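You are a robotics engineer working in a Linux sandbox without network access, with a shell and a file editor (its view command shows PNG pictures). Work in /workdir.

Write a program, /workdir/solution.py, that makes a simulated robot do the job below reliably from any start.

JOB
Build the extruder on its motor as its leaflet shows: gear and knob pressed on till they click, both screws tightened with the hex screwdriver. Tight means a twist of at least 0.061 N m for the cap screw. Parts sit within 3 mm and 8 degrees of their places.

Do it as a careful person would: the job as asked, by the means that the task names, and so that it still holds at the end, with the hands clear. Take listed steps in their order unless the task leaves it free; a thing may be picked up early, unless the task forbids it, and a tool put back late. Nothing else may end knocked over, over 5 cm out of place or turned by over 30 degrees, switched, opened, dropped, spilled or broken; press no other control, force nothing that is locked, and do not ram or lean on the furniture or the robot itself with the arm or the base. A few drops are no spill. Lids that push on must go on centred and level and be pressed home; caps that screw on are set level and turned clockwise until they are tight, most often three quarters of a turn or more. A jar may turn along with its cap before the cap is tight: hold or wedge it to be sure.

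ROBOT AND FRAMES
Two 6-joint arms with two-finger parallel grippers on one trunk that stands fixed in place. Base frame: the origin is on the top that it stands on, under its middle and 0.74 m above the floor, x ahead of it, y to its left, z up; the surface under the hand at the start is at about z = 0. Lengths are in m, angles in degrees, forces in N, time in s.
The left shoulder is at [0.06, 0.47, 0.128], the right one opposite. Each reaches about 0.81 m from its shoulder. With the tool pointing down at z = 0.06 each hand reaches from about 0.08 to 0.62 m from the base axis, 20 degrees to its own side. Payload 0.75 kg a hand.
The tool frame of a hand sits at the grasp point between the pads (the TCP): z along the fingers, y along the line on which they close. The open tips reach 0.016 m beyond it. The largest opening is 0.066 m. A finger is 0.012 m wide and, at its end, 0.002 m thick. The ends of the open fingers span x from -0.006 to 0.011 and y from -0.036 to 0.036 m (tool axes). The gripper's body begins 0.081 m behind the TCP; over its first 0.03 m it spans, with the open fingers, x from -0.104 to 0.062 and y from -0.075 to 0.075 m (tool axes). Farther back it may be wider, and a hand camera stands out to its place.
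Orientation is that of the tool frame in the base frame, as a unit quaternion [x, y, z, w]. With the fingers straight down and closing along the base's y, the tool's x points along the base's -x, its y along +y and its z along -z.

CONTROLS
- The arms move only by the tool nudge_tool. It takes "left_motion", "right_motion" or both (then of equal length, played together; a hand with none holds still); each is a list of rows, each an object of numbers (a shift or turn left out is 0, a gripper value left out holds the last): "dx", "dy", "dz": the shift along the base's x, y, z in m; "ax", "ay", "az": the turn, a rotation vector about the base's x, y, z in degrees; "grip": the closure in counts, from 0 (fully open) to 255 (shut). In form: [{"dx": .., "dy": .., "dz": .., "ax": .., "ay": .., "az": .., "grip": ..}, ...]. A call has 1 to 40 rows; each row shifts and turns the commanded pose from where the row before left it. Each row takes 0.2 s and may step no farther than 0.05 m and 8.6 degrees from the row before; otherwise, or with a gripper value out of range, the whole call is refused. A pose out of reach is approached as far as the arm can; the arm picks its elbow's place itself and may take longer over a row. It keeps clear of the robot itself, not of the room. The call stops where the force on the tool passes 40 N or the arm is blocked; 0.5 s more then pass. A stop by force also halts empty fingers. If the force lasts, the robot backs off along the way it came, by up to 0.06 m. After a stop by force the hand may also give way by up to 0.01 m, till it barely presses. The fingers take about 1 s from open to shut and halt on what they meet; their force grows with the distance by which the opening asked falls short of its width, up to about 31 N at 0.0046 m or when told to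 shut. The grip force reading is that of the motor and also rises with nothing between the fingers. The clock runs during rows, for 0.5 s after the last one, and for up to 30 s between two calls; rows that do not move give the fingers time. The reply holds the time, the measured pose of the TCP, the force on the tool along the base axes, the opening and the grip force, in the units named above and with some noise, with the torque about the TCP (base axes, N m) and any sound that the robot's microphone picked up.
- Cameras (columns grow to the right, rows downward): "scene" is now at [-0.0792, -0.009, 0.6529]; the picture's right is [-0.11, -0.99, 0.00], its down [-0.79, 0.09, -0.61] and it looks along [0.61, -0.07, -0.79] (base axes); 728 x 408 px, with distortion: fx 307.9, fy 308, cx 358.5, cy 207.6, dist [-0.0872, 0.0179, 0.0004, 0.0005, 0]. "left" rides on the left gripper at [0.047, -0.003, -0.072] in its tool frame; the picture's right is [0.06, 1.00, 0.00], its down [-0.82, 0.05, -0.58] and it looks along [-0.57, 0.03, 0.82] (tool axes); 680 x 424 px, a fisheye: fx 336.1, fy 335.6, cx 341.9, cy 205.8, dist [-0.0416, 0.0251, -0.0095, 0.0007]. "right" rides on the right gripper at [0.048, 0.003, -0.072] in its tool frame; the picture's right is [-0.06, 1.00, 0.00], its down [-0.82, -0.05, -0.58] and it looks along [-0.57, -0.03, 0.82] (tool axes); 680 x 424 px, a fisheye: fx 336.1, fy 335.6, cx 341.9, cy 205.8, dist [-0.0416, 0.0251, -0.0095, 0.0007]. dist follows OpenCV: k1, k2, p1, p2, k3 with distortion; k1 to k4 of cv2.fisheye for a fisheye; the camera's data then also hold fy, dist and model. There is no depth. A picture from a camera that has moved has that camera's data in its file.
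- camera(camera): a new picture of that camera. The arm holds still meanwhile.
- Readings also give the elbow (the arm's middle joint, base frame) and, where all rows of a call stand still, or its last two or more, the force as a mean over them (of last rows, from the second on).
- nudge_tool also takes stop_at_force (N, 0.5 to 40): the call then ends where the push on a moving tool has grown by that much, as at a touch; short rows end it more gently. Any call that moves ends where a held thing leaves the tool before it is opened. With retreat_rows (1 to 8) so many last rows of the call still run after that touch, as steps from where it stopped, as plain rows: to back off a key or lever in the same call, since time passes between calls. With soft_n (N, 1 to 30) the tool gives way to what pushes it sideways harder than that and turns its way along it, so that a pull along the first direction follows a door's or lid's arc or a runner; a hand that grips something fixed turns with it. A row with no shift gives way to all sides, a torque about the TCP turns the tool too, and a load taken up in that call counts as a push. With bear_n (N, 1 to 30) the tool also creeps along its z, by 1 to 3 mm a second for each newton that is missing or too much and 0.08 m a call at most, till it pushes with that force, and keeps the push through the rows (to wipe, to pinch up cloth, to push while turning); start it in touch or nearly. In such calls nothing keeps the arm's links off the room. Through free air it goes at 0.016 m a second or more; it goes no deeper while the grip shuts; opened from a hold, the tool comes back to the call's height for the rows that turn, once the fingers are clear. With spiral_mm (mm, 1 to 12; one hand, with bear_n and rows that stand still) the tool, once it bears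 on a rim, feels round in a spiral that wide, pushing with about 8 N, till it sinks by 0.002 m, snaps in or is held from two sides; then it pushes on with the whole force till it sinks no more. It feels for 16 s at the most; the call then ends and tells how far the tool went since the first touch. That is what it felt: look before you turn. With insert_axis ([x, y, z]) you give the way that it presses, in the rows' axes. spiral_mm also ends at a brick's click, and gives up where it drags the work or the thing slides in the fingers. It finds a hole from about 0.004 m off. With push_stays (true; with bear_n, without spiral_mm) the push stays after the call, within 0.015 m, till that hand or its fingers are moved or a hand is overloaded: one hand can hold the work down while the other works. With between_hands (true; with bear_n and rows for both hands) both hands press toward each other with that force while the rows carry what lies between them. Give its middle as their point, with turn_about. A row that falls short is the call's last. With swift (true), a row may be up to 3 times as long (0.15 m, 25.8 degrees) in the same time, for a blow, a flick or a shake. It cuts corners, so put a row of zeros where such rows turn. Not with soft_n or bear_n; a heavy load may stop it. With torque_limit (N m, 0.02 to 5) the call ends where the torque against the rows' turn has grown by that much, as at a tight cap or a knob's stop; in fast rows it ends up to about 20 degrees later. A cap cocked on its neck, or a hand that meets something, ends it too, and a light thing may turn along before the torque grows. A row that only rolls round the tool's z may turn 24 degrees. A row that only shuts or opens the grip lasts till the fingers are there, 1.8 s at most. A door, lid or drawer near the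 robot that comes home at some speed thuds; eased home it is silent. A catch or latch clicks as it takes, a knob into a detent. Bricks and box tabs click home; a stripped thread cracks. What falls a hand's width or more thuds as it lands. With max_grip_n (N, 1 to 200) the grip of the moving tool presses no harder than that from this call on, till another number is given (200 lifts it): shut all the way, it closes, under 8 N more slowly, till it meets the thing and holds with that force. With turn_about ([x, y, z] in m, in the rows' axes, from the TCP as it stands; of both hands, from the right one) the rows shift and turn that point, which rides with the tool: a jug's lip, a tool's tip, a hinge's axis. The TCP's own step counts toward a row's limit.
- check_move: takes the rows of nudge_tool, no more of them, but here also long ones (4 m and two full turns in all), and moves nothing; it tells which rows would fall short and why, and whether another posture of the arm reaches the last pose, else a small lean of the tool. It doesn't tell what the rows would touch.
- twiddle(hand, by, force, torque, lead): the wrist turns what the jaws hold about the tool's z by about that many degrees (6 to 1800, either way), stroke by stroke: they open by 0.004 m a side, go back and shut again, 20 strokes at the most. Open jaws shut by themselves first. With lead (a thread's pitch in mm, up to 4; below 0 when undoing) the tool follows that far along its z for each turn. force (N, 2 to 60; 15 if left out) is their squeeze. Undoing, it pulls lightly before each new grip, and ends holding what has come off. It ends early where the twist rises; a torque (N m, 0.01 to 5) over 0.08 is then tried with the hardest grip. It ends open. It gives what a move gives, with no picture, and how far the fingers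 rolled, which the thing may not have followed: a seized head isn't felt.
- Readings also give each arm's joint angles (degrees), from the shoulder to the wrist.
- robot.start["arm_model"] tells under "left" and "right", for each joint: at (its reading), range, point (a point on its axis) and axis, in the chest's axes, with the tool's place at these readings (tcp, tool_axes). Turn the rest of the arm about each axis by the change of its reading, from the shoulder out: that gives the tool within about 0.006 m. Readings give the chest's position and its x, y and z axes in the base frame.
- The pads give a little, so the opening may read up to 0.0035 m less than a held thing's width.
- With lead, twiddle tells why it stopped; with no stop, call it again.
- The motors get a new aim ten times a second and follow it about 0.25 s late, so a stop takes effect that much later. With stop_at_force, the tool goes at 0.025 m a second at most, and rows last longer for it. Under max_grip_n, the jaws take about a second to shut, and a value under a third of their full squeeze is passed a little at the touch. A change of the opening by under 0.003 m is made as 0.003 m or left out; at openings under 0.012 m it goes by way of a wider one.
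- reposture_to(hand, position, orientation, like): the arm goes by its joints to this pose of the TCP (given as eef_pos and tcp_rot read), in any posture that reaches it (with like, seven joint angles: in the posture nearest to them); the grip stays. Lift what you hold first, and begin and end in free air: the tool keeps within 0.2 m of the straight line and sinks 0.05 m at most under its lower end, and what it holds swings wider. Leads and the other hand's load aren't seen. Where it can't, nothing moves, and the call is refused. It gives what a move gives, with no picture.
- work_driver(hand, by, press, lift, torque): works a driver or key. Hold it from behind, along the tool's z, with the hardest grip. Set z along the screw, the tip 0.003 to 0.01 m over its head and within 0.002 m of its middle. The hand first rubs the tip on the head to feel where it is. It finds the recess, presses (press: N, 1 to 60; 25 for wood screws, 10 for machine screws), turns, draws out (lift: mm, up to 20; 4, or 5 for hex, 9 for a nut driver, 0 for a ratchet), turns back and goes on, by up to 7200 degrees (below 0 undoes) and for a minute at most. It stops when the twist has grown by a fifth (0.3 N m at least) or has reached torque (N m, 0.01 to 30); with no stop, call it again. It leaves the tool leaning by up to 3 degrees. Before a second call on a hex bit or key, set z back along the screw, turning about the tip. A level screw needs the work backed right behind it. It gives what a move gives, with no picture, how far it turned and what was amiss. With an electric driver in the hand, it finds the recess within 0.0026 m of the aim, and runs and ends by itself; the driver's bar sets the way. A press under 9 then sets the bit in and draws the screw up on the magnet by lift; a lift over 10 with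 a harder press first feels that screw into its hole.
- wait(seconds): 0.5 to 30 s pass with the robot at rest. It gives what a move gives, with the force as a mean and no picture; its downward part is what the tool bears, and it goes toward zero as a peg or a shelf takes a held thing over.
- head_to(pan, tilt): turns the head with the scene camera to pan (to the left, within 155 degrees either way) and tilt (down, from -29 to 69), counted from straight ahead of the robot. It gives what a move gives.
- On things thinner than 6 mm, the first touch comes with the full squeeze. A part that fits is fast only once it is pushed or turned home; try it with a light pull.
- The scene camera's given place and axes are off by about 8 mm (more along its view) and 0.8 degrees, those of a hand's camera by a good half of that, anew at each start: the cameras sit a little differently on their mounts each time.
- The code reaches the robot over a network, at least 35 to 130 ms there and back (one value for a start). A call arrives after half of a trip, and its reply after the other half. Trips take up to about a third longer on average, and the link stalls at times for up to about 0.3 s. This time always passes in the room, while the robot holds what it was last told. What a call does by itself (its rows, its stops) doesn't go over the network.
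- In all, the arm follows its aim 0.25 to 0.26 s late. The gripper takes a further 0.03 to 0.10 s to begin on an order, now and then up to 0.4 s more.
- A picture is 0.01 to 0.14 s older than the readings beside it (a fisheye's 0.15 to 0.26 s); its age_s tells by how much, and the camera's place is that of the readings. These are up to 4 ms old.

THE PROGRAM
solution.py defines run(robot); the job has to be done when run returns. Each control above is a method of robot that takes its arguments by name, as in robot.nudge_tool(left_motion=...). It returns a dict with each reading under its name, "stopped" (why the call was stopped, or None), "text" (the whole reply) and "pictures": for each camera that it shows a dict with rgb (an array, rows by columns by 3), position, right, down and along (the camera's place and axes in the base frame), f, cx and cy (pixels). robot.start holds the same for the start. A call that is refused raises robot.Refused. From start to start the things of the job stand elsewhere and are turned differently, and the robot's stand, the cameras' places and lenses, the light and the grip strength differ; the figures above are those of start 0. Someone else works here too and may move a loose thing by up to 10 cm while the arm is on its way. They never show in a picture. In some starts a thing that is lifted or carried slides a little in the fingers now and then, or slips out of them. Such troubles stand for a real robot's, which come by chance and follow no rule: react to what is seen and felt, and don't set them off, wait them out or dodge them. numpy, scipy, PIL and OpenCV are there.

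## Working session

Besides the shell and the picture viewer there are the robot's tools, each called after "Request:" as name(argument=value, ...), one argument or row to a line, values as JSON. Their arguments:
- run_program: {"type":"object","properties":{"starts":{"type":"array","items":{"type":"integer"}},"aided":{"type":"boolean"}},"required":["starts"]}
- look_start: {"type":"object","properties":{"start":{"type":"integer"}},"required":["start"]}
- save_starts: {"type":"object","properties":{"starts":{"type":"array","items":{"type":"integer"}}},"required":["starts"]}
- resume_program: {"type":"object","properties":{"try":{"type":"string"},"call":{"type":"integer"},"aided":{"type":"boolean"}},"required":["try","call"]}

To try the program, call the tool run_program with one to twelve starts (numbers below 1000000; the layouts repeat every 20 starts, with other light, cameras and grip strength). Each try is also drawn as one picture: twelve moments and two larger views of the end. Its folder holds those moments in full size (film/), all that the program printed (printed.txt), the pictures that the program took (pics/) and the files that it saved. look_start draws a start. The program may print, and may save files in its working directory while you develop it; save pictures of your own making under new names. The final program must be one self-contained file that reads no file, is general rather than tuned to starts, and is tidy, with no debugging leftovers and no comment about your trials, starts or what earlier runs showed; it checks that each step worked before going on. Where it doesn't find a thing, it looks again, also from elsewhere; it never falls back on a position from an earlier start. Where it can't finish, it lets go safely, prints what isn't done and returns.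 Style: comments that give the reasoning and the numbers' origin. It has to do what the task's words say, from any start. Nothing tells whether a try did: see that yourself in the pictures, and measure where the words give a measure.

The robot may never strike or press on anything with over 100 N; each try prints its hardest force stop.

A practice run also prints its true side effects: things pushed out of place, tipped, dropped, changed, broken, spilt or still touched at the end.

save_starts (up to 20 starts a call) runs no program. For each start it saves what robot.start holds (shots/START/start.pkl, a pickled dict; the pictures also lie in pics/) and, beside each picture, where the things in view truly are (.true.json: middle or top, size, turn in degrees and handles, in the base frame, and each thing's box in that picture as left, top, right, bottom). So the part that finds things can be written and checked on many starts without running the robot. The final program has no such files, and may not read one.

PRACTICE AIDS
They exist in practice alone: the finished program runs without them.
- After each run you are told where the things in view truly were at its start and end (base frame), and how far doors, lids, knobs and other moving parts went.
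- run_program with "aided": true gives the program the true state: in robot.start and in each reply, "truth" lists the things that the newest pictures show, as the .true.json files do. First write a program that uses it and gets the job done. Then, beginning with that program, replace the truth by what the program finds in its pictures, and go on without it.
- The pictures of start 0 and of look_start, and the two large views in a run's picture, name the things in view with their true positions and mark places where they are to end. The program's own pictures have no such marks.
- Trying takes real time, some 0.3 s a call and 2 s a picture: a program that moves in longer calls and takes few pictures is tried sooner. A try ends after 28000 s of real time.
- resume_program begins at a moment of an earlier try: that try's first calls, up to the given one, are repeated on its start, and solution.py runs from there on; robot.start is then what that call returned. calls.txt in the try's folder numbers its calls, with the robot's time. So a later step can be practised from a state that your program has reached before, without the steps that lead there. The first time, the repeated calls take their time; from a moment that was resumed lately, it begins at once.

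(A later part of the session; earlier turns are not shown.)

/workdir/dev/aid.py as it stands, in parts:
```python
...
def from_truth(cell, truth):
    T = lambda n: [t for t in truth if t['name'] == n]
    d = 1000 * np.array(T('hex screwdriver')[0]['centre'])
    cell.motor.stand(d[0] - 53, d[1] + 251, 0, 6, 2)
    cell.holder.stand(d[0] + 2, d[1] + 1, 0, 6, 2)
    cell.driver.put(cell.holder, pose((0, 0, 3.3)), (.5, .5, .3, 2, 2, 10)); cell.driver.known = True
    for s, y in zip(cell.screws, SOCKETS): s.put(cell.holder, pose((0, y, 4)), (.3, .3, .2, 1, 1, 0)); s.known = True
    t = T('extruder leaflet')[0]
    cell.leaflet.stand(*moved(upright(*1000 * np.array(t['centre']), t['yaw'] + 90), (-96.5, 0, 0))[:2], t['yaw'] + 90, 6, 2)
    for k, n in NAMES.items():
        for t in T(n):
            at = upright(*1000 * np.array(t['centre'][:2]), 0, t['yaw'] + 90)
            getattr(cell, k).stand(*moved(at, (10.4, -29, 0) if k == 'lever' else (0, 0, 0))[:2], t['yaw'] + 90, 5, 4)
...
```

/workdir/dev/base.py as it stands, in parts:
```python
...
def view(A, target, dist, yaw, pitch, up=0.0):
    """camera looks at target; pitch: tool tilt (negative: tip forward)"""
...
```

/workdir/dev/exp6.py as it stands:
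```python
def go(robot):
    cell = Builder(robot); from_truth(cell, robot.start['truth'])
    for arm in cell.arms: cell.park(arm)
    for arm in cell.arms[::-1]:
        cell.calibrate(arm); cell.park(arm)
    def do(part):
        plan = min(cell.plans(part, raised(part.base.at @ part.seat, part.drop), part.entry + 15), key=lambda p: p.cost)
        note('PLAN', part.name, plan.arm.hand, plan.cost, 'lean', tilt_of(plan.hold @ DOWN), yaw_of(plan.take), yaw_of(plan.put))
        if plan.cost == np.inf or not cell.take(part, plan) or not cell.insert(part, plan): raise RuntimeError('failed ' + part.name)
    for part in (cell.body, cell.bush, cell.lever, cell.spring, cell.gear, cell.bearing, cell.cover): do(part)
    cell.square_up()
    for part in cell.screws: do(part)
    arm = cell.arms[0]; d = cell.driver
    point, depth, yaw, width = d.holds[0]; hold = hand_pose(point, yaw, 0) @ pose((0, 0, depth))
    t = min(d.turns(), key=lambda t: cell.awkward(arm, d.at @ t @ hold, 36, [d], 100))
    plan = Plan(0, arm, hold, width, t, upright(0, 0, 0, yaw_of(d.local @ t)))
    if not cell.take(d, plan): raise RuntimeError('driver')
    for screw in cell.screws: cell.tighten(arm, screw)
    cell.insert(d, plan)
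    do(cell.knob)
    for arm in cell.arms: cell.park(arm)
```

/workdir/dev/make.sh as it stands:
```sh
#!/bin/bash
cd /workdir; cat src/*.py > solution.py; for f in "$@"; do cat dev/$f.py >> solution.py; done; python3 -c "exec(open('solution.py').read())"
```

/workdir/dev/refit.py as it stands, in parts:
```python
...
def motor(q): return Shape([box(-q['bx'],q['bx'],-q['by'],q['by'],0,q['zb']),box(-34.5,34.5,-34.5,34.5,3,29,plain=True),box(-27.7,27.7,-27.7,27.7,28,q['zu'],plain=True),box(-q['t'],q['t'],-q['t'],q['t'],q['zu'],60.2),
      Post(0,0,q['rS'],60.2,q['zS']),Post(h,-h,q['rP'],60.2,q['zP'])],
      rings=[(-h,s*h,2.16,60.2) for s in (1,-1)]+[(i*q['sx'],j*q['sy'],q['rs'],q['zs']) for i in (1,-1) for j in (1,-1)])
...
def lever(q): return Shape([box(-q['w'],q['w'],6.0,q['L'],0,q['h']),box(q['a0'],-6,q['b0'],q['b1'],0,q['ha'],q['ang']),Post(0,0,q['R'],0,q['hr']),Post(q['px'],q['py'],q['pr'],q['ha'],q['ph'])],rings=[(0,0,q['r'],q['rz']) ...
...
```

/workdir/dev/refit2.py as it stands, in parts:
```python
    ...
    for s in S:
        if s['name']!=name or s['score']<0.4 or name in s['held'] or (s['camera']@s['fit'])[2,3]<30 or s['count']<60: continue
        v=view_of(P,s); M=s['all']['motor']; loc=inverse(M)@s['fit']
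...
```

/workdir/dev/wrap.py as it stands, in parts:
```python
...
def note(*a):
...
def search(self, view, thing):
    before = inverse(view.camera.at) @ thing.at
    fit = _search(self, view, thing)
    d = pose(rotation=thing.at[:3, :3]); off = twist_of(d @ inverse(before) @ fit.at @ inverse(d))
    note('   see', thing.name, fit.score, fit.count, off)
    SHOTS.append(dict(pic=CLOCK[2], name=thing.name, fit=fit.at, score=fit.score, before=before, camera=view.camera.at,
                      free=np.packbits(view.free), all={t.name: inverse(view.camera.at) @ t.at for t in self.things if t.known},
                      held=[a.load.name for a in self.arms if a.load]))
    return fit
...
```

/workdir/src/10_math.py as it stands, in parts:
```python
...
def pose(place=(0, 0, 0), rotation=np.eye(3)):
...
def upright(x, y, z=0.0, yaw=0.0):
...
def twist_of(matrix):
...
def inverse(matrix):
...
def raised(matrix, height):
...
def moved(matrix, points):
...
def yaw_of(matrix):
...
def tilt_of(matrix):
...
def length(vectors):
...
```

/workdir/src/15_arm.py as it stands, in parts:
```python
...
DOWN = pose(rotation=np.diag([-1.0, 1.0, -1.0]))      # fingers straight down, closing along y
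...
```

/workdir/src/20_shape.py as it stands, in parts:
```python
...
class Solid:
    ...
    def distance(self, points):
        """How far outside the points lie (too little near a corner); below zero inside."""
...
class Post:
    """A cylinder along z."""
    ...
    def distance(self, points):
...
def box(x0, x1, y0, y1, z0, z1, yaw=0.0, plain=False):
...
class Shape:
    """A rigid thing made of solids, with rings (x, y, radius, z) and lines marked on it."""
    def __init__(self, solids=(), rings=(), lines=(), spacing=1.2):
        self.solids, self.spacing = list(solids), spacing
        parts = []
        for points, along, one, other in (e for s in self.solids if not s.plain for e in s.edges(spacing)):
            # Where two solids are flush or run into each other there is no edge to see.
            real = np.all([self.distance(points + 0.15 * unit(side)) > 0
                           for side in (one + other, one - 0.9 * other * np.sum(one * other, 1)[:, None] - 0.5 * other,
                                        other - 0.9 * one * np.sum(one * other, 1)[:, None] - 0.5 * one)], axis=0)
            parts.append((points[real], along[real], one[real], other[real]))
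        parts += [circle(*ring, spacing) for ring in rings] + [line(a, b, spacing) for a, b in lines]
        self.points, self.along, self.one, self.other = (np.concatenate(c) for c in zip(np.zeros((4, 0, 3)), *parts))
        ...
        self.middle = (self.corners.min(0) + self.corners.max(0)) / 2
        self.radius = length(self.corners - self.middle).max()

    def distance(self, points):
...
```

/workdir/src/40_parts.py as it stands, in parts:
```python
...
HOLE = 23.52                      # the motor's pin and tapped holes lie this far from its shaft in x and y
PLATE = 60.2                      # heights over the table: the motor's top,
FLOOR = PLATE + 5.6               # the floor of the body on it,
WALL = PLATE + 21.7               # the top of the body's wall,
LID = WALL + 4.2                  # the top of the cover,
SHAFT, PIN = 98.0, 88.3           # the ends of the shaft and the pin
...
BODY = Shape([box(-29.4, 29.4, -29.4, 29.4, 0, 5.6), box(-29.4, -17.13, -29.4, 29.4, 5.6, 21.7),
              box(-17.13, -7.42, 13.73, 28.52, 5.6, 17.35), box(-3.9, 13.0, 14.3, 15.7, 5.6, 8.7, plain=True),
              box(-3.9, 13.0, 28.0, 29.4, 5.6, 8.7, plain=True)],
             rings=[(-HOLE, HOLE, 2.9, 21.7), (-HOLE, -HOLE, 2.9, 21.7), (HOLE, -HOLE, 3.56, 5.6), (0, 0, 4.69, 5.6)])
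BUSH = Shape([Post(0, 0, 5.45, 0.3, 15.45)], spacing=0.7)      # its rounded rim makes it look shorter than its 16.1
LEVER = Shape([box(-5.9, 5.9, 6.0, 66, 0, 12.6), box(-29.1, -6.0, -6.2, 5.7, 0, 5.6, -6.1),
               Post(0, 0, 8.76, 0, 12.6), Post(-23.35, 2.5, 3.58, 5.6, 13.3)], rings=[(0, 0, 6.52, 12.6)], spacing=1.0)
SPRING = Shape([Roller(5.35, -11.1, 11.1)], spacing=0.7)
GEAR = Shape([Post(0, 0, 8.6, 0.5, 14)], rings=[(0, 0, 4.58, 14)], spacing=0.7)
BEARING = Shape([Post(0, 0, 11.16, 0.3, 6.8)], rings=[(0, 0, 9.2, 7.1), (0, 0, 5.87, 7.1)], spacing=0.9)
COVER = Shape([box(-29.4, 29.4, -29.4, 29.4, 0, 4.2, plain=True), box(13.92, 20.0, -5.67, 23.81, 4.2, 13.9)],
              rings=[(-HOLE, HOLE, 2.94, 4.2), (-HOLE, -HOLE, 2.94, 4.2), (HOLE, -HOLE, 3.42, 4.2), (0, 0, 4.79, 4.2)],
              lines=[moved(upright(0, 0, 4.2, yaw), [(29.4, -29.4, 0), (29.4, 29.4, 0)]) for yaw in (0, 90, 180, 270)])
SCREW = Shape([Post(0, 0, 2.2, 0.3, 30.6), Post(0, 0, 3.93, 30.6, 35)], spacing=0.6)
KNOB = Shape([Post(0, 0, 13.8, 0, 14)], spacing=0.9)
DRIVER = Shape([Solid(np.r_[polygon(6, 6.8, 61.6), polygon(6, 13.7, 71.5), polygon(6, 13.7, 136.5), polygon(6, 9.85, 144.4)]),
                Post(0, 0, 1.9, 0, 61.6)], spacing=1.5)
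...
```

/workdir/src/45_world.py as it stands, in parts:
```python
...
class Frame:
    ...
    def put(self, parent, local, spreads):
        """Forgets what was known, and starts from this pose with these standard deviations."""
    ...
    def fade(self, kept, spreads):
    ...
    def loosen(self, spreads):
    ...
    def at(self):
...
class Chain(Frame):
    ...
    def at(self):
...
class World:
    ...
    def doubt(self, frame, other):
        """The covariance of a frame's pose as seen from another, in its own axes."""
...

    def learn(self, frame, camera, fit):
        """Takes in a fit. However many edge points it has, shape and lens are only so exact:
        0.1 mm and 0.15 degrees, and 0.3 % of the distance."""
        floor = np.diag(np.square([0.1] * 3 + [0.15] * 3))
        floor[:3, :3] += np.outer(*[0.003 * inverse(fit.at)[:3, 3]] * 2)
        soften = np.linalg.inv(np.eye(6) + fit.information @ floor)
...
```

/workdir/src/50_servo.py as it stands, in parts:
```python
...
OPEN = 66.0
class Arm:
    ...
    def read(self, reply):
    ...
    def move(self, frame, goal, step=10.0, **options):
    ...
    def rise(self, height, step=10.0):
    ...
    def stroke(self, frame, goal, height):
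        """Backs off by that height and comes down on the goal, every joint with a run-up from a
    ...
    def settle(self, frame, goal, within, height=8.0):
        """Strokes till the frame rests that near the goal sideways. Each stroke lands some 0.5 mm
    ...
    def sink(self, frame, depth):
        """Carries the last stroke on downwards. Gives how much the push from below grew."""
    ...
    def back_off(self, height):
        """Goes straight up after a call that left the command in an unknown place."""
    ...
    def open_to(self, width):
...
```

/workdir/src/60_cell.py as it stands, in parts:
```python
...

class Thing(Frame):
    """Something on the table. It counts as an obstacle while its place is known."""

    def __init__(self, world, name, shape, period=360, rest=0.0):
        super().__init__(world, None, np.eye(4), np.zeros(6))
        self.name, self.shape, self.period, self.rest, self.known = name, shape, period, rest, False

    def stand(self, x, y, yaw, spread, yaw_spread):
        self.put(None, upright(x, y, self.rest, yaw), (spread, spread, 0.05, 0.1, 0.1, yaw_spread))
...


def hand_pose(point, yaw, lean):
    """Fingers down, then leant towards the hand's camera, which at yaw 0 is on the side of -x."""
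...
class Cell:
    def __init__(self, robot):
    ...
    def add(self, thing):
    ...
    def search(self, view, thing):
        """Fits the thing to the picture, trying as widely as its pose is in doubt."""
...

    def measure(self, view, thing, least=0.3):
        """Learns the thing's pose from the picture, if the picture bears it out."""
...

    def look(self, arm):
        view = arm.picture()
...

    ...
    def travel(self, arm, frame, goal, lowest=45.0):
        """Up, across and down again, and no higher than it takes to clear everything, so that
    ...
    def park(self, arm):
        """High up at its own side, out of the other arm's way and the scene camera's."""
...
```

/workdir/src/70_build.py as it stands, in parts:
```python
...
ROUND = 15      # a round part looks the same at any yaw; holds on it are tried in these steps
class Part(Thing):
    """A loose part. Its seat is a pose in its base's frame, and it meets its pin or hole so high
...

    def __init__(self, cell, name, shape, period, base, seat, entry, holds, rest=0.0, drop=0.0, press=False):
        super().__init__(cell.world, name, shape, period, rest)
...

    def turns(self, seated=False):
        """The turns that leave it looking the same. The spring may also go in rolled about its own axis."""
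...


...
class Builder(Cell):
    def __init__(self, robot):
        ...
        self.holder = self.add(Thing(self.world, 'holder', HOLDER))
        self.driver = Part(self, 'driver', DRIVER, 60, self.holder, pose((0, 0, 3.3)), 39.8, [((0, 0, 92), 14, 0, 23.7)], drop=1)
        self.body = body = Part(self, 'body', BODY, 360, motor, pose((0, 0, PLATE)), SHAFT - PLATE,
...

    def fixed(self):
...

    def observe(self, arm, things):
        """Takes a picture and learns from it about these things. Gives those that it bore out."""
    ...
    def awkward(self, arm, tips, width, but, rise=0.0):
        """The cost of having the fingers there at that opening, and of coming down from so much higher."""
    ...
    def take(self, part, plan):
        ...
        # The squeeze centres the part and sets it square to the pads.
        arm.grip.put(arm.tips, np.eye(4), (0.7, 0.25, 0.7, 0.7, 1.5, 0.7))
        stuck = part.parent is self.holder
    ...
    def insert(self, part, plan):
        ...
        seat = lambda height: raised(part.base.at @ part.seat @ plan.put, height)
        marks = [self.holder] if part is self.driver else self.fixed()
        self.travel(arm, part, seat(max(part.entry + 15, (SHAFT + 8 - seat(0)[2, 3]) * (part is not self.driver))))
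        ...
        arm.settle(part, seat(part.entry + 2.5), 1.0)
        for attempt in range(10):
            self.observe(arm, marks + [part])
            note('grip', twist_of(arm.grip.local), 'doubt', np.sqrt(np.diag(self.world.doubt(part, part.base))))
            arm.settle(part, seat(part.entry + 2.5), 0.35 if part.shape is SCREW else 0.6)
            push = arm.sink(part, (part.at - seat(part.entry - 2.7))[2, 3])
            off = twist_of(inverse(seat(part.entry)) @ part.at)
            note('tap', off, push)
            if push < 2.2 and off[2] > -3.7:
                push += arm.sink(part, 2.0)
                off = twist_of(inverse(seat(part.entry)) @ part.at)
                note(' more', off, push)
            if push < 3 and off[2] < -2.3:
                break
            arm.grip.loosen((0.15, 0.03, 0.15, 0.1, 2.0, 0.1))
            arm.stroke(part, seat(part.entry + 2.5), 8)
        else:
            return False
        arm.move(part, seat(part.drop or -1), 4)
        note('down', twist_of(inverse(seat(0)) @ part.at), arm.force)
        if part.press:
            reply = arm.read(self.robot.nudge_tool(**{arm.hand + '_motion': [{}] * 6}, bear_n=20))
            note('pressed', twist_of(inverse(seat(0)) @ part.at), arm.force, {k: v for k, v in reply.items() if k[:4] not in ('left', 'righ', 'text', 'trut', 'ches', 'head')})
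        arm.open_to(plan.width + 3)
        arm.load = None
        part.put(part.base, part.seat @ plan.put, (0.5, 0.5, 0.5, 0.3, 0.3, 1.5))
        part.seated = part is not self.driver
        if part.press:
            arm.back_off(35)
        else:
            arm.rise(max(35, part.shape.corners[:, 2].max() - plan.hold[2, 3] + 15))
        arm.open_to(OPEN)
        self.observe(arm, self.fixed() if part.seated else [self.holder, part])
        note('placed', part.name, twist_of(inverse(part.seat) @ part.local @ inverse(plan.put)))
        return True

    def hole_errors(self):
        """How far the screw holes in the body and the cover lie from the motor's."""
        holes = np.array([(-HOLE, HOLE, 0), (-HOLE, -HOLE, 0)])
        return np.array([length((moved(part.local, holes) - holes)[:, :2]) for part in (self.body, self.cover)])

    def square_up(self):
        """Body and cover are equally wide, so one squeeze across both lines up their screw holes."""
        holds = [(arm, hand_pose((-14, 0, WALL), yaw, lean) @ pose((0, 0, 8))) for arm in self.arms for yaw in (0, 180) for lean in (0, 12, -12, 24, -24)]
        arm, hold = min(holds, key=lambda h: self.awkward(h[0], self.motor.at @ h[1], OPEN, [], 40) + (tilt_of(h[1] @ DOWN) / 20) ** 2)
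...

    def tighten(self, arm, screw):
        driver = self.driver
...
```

View /workdir/dev/a.png

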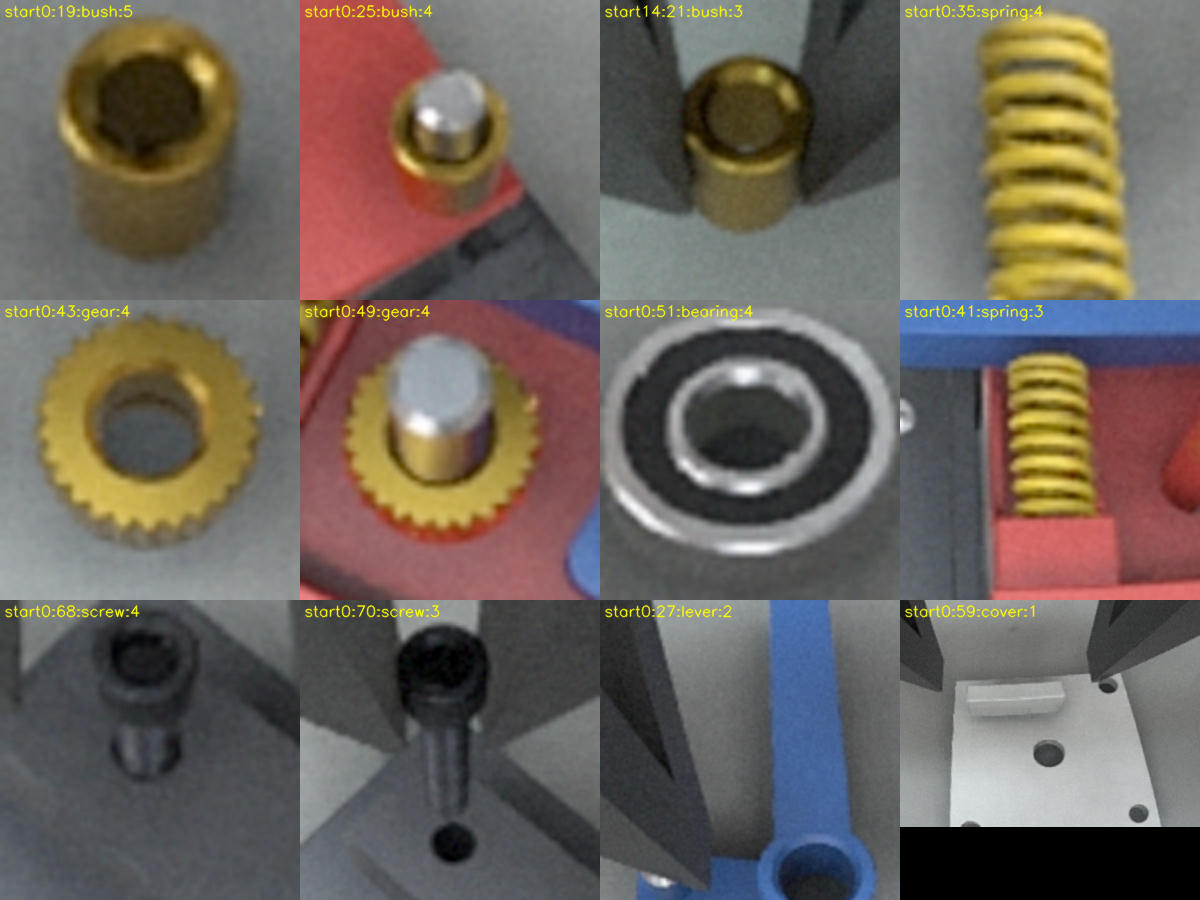

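```bash
cd /workdir/dev && sed -i "s/ or s\['count'\]<60//" refit2.py && sed -i 's/score=fit.score, before/score=fit.score, count=fit.count, before/' wrap.py && python3 refit2.py 014_start0,014_start14 lever
```

```text
25
w=6.01(0.02) L=65.90(0.10) h=12.58(0.08) a0=-29.37(0.07) b0=-6.85(0.07) b1=5.30(0.09) ha=5.84(0.13) ang=-6.61(0.23) R=9.08(0.02) hr=12.62(0.12) px=-23.55(0.06) py=2.69(0.07) pr=3.63(0.04) ph=12.65(0.12) r=6.79(0.03) rz=13.22(0.13)
[(0.3, 0.67), (0.33, 0.62), (0.32, 0.57), (0.3, 0.66), (0.3, 0.69), (0.29, 0.63), (0.29, 0.68), (0.29, 0.69), (0.28, 0.66), (0.33, 0.17), (0.37, 0.29), (0.4, 0.28), (0.41, 0.22), (0.43, 0.15)]
```

View /workdir/dev/a.png

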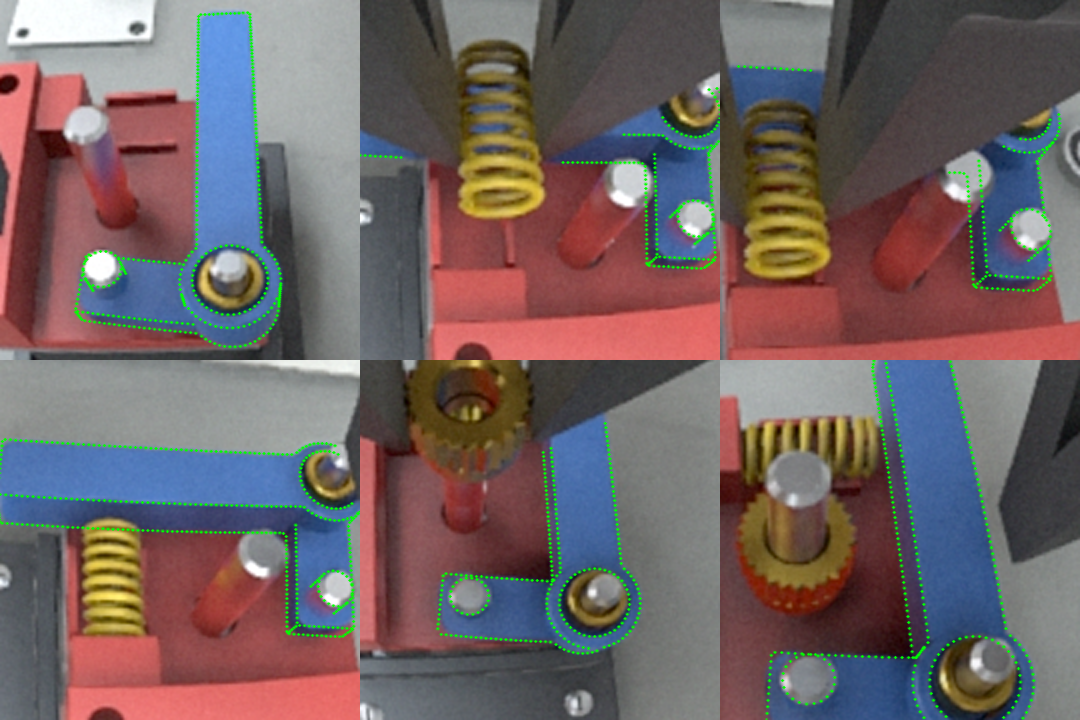

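```bash
cd /workdir && python3 - <<'E'
s=open('src/40_parts.py').read()
a=s.index("LEVER = "); b=s.index("SPRING = ")
s=s[:a]+'''LEVER = Shape([box(-5.97, 5.97, 6.0, 65.9, 0, 12.6), box(-29.25, -6.0, -6.6, 5.45, 0, 5.7, -6.4),
               Post(0, 0, 8.98, 0, 12.6), Post(-23.5, 2.6, 3.6, 5.7, 12.9)], rings=[(0, 0, 6.65, 12.7)], spacing=1.0)
'''+s[b:]
open('src/40_parts.py','w').write(s)
s=open('src/20_shape.py').read()
s=s.replace("        self.radius = length(self.corners - self.middle).max()\n","        self.radius, self.thickness = length(self.corners - self.middle).max(), np.ptp(self.corners, axis=0).min()\n")
open('src/20_shape.py','w').write(s)
s=open('src/45_world.py').read()
s=s.replace("def learn(self, frame, camera, fit):","def learn(self, frame, camera, fit, depth=0.003):").replace("and 0.3 % of the distance.","and that share of the distance.").replace("[0.003 * inverse","[depth * inverse")
open('src/45_world.py','w').write(s)
s=open('src/60_cell.py').read()
a=s.index("    def measure("); b=s.index("    def look(")
s=s[:a]+'''    def measure(self, view, thing):
        """Learns the thing's pose from the picture, if the picture bears it out. A held or seated
        part that isn't where it was may have been pushed, and is sought more widely."""
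        fit, doubted = self.search(view, thing), self.world.cov.copy()
        if fit.score < thing.least and fit.count >= 25 and thing.parent:
            held = [arm.grip for arm in self.arms if arm.load is thing]
            (held + [thing])[0].loosen(SLIDE if held else 4 * np.array(thing.play))
            fit = self.search(view, thing)
        if fit.score < thing.least or fit.count < 25:
            self.world.cov = doubted
            return False
        # Bevels and blur make a thing look some 0.25 mm thicker or thinner, and so nearer or farther.
        self.world.learn(thing, view.camera, fit, max(0.003, 0.25 / thing.shape.thickness))
        return True

'''+s[b:]
s=s.replace("def __init__(self, world, name, shape, period=360, rest=0.0):","def __init__(self, world, name, shape, period=360, rest=0.0, least=0.5, play=np.zeros(6)):")
s=s.replace("        self.name, self.shape, self.period, self.rest, self.known = name, shape, period, rest, False\n","        self.name, self.shape, self.period, self.rest, self.known = name, shape, period, rest, False\n        self.least, self.play = least, play\n")
s=s.replace("class Thing(Frame):","SLIDE = (2.0, 0.1, 2.0, 0.3, 6.0, 0.3)      # how a part may slide between the pads\n\n\nclass Thing(Frame):")
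open('src/60_cell.py','w').write(s)

s=open('src/70_build.py').read()
a=s.index("    def __init__(self, cell, name"); b=s.index("    def turns(")
s=s[:a]+'''    def __init__(self, cell, name, shape, period, base, seat, entry, holds, drop=0.0, swing=0.0, **looks):
        super().__init__(cell.world, name, shape, period, play=(0.4, 0.4, 0.15, 0.2, 0.2, swing), **looks)
        self.base, self.seat, self.entry, self.holds, self.drop, self.seated = base, seat, entry, holds, drop, False
        cell.add(self)

'''+s[b:]
a=s.index("        self.driver = Part("); b=s.index("    def observe(")
s=s[:a]+'''        self.driver = Part(self, 'driver', DRIVER, 60, self.holder, pose((0, 0, 3.3)), 39.8, [((0, 0, 92), 14, 0, 23.7)], drop=1, least=0.45)
        self.body = body = Part(self, 'body', BODY, 360, motor, pose((0, 0, PLATE)), SHAFT - PLATE,
                                [((-23.3, 0, 14), 8, 0, 58.8), ((-23.3, -17, 15), 6, 90, 12.3)], swing=1.2)
        self.bush = Part(self, 'bush', BUSH, ROUND, motor, pose((HOLE, -HOLE, FLOOR)), PIN - FLOOR, [((0, 0, 11), 6, 0, 11.2)], least=0.42)
        self.lever = lever = Part(self, 'lever', LEVER, 360, motor, upright(HOLE, -HOLE, FLOOR, 0.5), 16.1,
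                                  [((0, 0, 10), 2.6, 90, 18.2), ((0, 42, 8), 4, 90, 11.9)], swing=2.5)
        self.spring = Part(self, 'spring', SPRING, 180, body, pose((4.8, 21.3, 11.1)), 11.7, [((0, 0, 0), 2, 0, 11.0)],
                           drop=2.5, swing=2.0, rest=5.45, least=0.33)
        self.gear = Part(self, 'gear', GEAR, ROUND, motor, pose((0, 0, FLOOR + 1.4)), SHAFT - FLOOR - 1.4, [((0, 0, 11), 3.5, 0, 18.2)], drop=2, least=0.3)
        self.bearing = Part(self, 'bearing', BEARING, ROUND, lever, pose((-23.5, 2.6, 6.3)), 9.1, [((0, 0, 5), 2.3, 0, 22.4)], drop=3.7)
        self.cover = Part(self, 'cover', COVER, 360, motor, pose((0, 0, WALL)), SHAFT - WALL,
                          [((16.9, 9, 10.5), 4, 0, 29.5), ((16.9, 14, 10.5), 4, 90, 5.9)], swing=1.2)
        self.screws = [Part(self, 'screw', SCREW, ROUND, motor, pose((-HOLE, side * HOLE, PLATE)), LID - PLATE,
                            [((0, 0, 33), 4.5, 0, 7.7)], drop=3, least=0.3) for side in (-1, 1)]
        self.knob = Part(self, 'knob', KNOB, ROUND, motor, pose((0, 0, LID + 0.5)), SHAFT - LID - 0.5, [((0, 0, 10), 3, 0, 27.8)], drop=2, least=0.35)

    def marks(self):
        """What shows best where the assembly is."""
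        return [self.motor] + [part for part in (self.cover, self.body, self.lever) if part.seated]

    def jostle(self):
        """After a touch the seated parts may lie anywhere in their play."""
        for part in self.things:
            if getattr(part, 'seated', False):
                part.fade(0.6, part.play)

'''+s[b:]
s=s.replace("(0.7, 0.25, 0.7, 0.7, 1.5, 0.7))","(0.6, 0.25, 0.5, 0.5, 1.2, 0.5))")
s=s.replace("self.fixed()","self.marks()")
a=s.index("        for attempt in range(10):"); b=s.index("    def hole_errors(")
s=s[:a]+'''        for attempt in range(10):
            self.observe(arm, marks + [part])
            note('grip', twist_of(arm.grip.local), 'doubt', np.sqrt(np.diag(self.world.doubt(part, part.base))))
            arm.settle(part, seat(part.entry + 3), 0.35 if part.shape is SCREW else 0.6)
            left = self.lower(arm, part, seat(part.drop)[2, 3])
            note('lowered', twist_of(inverse(seat(0)) @ part.at))
            self.jostle()
            if left < min(4.0, part.entry - part.drop - 3):
                break
            arm.move(part, raised(part.at, (seat(part.entry + 5) - part.at)[2, 3]), 4)
            arm.grip.loosen((0.15, 0.03, 0.15, 0.1, 2.0, 0.1))
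            arm.stroke(part, seat(part.entry + 3), 8)
        else:
            return False
        arm.open_to(plan.width + 3)
        arm.load = None
        part.put(part.base, part.seat @ plan.put, np.add(part.play, (0, 0, 0.7, 0, 0, 0)))
        part.seated = part is not self.driver
        arm.rise(max(35, part.shape.corners[:, 2].max() - plan.hold[2, 3] + 15))
        arm.open_to(OPEN)
        seen = self.observe(arm, marks + [part])
        note('placed', part.name, part in seen, twist_of(inverse(part.seat) @ part.local @ inverse(plan.put)))
        return True

    def lower(self, arm, frame, level):
        """Goes straight down in short steps till the frame is at that level or meets something, which
        shows as lag and a growing push. Gives how far above the level it ended."""
        aimed, push = frame.at[2, 3], 0.0
        while frame.at[2, 3] > level + 0.6 and aimed > level - 3:
            step = min(3.2, max(aimed - level, 1.5))
            push, aimed = 0.8 * push + arm.sink(frame, step), aimed - step
            if push > 4 and frame.at[2, 3] - aimed > 1.5 or frame.at[2, 3] - aimed > 6:
                break
        note('  lower', frame.at[2, 3] - level, 'lag', frame.at[2, 3] - aimed, 'push', push)
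        return frame.at[2, 3] - level

    def reach_for(self, point, yaws, width, depth=0.0):
        """The arm, and the pose of its fingertips in the motor's frame, best suited to work at that point."""
        options = [(arm, hand_pose(point, yaw, lean) @ pose((0, 0, depth))) for arm in self.arms for yaw in yaws for lean in (0, 12, -12, 24, -24)]
        arm, hold = min(options, key=lambda option: (tilt_of(option[1] @ DOWN) / 12) ** 2
                        + self.awkward(option[0], raised(self.motor.at @ option[1], 4), width, [], 40))
        for other in self.arms:
            if other is not arm:
                self.park(other)
        self.travel(arm, arm.tips, raised(self.motor.at @ hold, 45))
        return arm, hold

    def press(self, part):
        """Pushes on the part's top with the fingertips either side of the shaft, till it clicks."""
        arm, hold = self.reach_for((0, 0, part.seat[2, 3] + 14), range(0, 360, 15), 11.5)
        for force in (18, 24, 30):
            arm.open_to(OPEN)
            self.observe(arm, self.marks() + [part])
            note('before press', twist_of(part.local))
            arm.open_to(11.5)
            arm.settle(arm.tips, raised(self.motor.at @ hold, 22), 0.8)
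            self.lower(arm, arm.tips, (self.motor.at @ hold)[2, 3] + 1)
            reply = arm.read(self.robot.nudge_tool(**{arm.hand + '_motion': [{}] * 8}, bear_n=force, insert_axis=[0, 0, -1]))
            note('pressed', force, twist_of(inverse(self.motor.at @ hold) @ arm.tips.at), arm.force, reply.get('heard'))
            arm.back_off(45)
            self.jostle()
            if reply.get('heard'):
                return True
        return False

    def squeeze(self, parts, point, yaw, width, good):
        """Shuts the fingers on the parts, centred on where they belong, till they are seen to lie well."""
        arm, hold = self.reach_for(point, (yaw, yaw + 180), min(width + 30, OPEN), 5)
        arm.open_to(min(width + 30, OPEN))
        for attempt in range(4):
            seen = self.observe(arm, self.marks())
            note('squeeze?', [twist_of(p.local)[[0, 1, 5]] for p in parts], [p.name for p in seen])
            if attempt and good():
                return True
            arm.move(arm.tips, raised(self.motor.at @ hold, 20))
            arm.settle(arm.tips, raised(self.motor.at @ hold, 17), 1.0)
            arm.move(arm.tips, self.motor.at @ hold, 4)
            arm.settle(arm.tips, self.motor.at @ hold, 0.45, 5)
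            arm.open_to(width - 2.5)
            note('squeezed', arm.width, twist_of(inverse(self.motor.at @ hold) @ arm.tips.at))
            arm.open_to(min(width + 30, OPEN))
            arm.rise(45)
            for part in parts:
                part.put(part.base, part.seat, part.play)
        return False

    def straighten_lever(self):
        good = lambda: abs(yaw_of(self.lever.local) - yaw_of(self.lever.seat)) < 2.2
        return good() or self.squeeze([self.lever], moved(self.lever.seat, (0, 59, 10)), 90, 11.9, good)

'''+s[b:]
a=s.index("        holds = [(arm, hand_pose((-14"); b=s.index("    def tighten(")
s=s[:a]+'''        return self.squeeze([self.body, self.cover], (-14, 0, WALL - 3), 0, 58.8, lambda: self.hole_errors().max() < 0.8)

'''+s[b:]
s=s.replace("self.observe(arm, self.marks() + [driver])","self.observe(arm, self.marks() + [screw, driver])")
s=s.replace("""        self.observe(arm, self.marks())
        note('screw at'""","""        self.observe(arm, self.marks() + [screw])
        note('screw at'""")
open('src/70_build.py','w').write(s)
s=open('dev/exp6.py').read()
s=s.replace("    for part in (cell.body, cell.bush, cell.lever, cell.spring, cell.gear, cell.bearing, cell.cover): do(part)\n","""    for part in (cell.body, cell.bush, cell.lever, cell.spring, cell.gear, cell.bearing, cell.cover):
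        if cell.lever.seated: cell.straighten_lever()
        do(part)
        if part is cell.gear: cell.press(part)
""").replace("    do(cell.knob)\n","    do(cell.knob); cell.press(cell.knob)\n")
open('dev/exp6.py','w').write(s)
E
sed -i 's/cell.driver.put(cell.holder, pose((0, 0, 3.3)), (.5, .5, .3, 2, 2, 10))/cell.driver.put(cell.holder, upright(0, 0, 3.3, 90), (.5, .5, .3, 1.5, 1.5, 4))/' dev/aid.py; dev/make.sh wrap aid exp6
```

```text
(no output)
```

Request:
run_program(
  starts=[0,14],
  aided=true,
)

```text
start 0: the program crashed; ended at 266 s after 162 calls; force stops 0; side effects: ex body is still touched; picture: runs/015_start0/film.png
truly, at the start (base frame, m): extruder body middle [0.194, 0.198, 0.011], turned 122.0 degrees; pivot bush middle [0.176, -0.125, 0.008], turned -98.0 degrees; tension lever middle [0.178, -0.06, 0.007], turned 172.0 degrees; idler bearing middle [0.347, -0.175, 0.004], turned 35.0 degrees; extruder cover middle [0.258, 0.056, 0.007], turned -93.0 degrees; pressure spring middle [0.293, -0.184, 0.005], turned 12.0 degrees; cap screw middle [0.345, -0.25, 0.022], turned 90.0 degrees; cap screw middle [0.345, -0.284, 0.022], turned 90.0 degrees; drive gear middle [0.194, 0.001, 0.007], turned -158.0 degrees; feed knob middle [0.307, -0.401, 0.007], turned 174.0 degrees; hex screwdriver middle [0.343, -0.331, 0.076], turned -90.0 degrees; extruder leaflet middle [0.508, 0.002, 0.133], turned -94.0 degrees; spent cartridge middle [0.292, 0.286, 0.028], turned -78.0 degrees; spring rest middle [0.245, -0.32, 0.003], turned -90.0 degrees; fan hood middle [0.39, 0.38, 0.02], turned -96.0 degrees; new cartridge middle [0.261, 0.383, 0.028], turned -155.0 degrees
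truly, at the end (base frame, m): extruder body middle [0.297, -0.08, 0.122], turned -91.0 degrees; pivot bush middle [0.176, -0.125, 0.008], turned -98.0 degrees; tension lever middle [0.178, -0.06, 0.007], turned 172.0 degrees; idler bearing middle [0.347, -0.175, 0.004], turned 35.0 degrees; extruder cover middle [0.258, 0.056, 0.007], turned -93.0 degrees; pressure spring middle [0.293, -0.184, 0.005], turned 12.0 degrees; cap screw middle [0.345, -0.25, 0.022], turned 90.0 degrees; cap screw middle [0.345, -0.284, 0.022], turned 90.0 degrees; drive gear middle [0.194, 0.001, 0.007], turned -158.0 degrees; feed knob middle [0.307, -0.401, 0.007], turned 174.0 degrees; hex screwdriver middle [0.343, -0.331, 0.076], turned -90.0 degrees; extruder leaflet middle [0.508, 0.002, 0.133], turned -94.0 degrees; spring rest middle [0.245, -0.32, 0.003], turned -90.0 degrees; spent cartridge middle [0.292, 0.286, 0.028], turned -78.0 degrees
Traceback (most recent call last):
  File "solution.py", line 1288, in run
    try: go(robot)
         ~~^^^^^^^
  File "solution.py", line 1301, in go
    do(part)
    ~~^^^^^^
  File "solution.py", line 1298, in do
    if plan.cost == np.inf or not cell.take(part, plan) or not cell.insert(part, plan): raise RuntimeError('failed ' + part.name)
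                                                                                        ^^^^^^^^^^^^^^^^^^^^^^^^^^^^^^^^^^^^^^^^^
RuntimeError: failed body

start 14: the program crashed; ended at 863 s after 564 calls; force stops 0; side effects: none; picture: runs/015_start14/film.png
truly, at the start (base frame, m): extruder body middle [0.111, -0.047, 0.011], turned 175.0 degrees; pivot bush middle [0.168, -0.043, 0.008], turned -167.0 degrees; tension lever middle [0.366, 0.018, 0.007], turned -56.0 degrees; idler bearing middle [0.399, -0.238, 0.004], turned 71.0 degrees; extruder cover middle [0.3, 0.117, 0.007], turned -80.0 degrees; pressure spring middle [0.416, -0.114, 0.005], turned 3.0 degrees; cap screw middle [0.345, -0.3, 0.022], turned 90.0 degrees; cap screw middle [0.345, -0.334, 0.022], turned 90.0 degrees; drive gear middle [0.271, -0.252, 0.007], turned 74.0 degrees; feed knob middle [0.112, -0.281, 0.007], turned -35.0 degrees; hex screwdriver middle [0.343, -0.381, 0.076], turned -90.0 degrees; spent cartridge middle [0.292, 0.235, 0.028], turned -78.0 degrees; extruder leaflet middle [0.567, -0.076, 0.133], turned -90.0 degrees; spring rest middle [0.245, -0.37, 0.003], turned -90.0 degrees; fan hood middle [0.39, 0.33, 0.02], turned -96.0 degrees; new cartridge middle [0.261, 0.333, 0.028], turned -155.0 degrees
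truly, at the end (base frame, m): extruder body middle [0.29, -0.13, 0.071], turned -90.0 degrees; tension lever middle [0.302, -0.125, 0.073], turned -90.0 degrees; idler bearing middle [0.289, -0.151, 0.076], turned 150.0 degrees; extruder cover middle [0.29, -0.13, 0.089], turned -90.0 degrees; pressure spring middle [0.294, -0.109, 0.071], turned -90.0 degrees; cap screw middle [0.266, -0.154, 0.077], turned 102.0 degrees; cap screw middle [0.267, -0.106, 0.077], turned 45.0 degrees; feed knob middle [0.112, -0.281, 0.007], turned -35.0 degrees; hex screwdriver middle [0.343, -0.381, 0.076], turned -90.0 degrees; spring rest middle [0.245, -0.37, 0.003], turned -90.0 degrees; new cartridge middle [0.261, 0.333, 0.028], turned -155.0 degrees; spent cartridge middle [0.292, 0.235, 0.028], turned -78.0 degrees; filter tub middle [0.28, 0.49, 0.033], turned -90.0 degrees; fan hood middle [0.39, 0.33, 0.02], turned -96.0 degrees; extruder leaflet middle [0.567, -0.076, 0.133], turned -90.0 degrees; fume filter leaflet middle [0.559, 0.49, 0.133], turned -90.0 degrees
Traceback (most recent call last):
  File "solution.py", line 1288, in run
    try: go(robot)
         ~~^^^^^^^
  File "solution.py", line 1309, in go
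    if not cell.take(d, plan): raise RuntimeError('driver')
                               ^^^^^^^^^^^^^^^^^^^^^^^^^^^^
RuntimeError: driver
```

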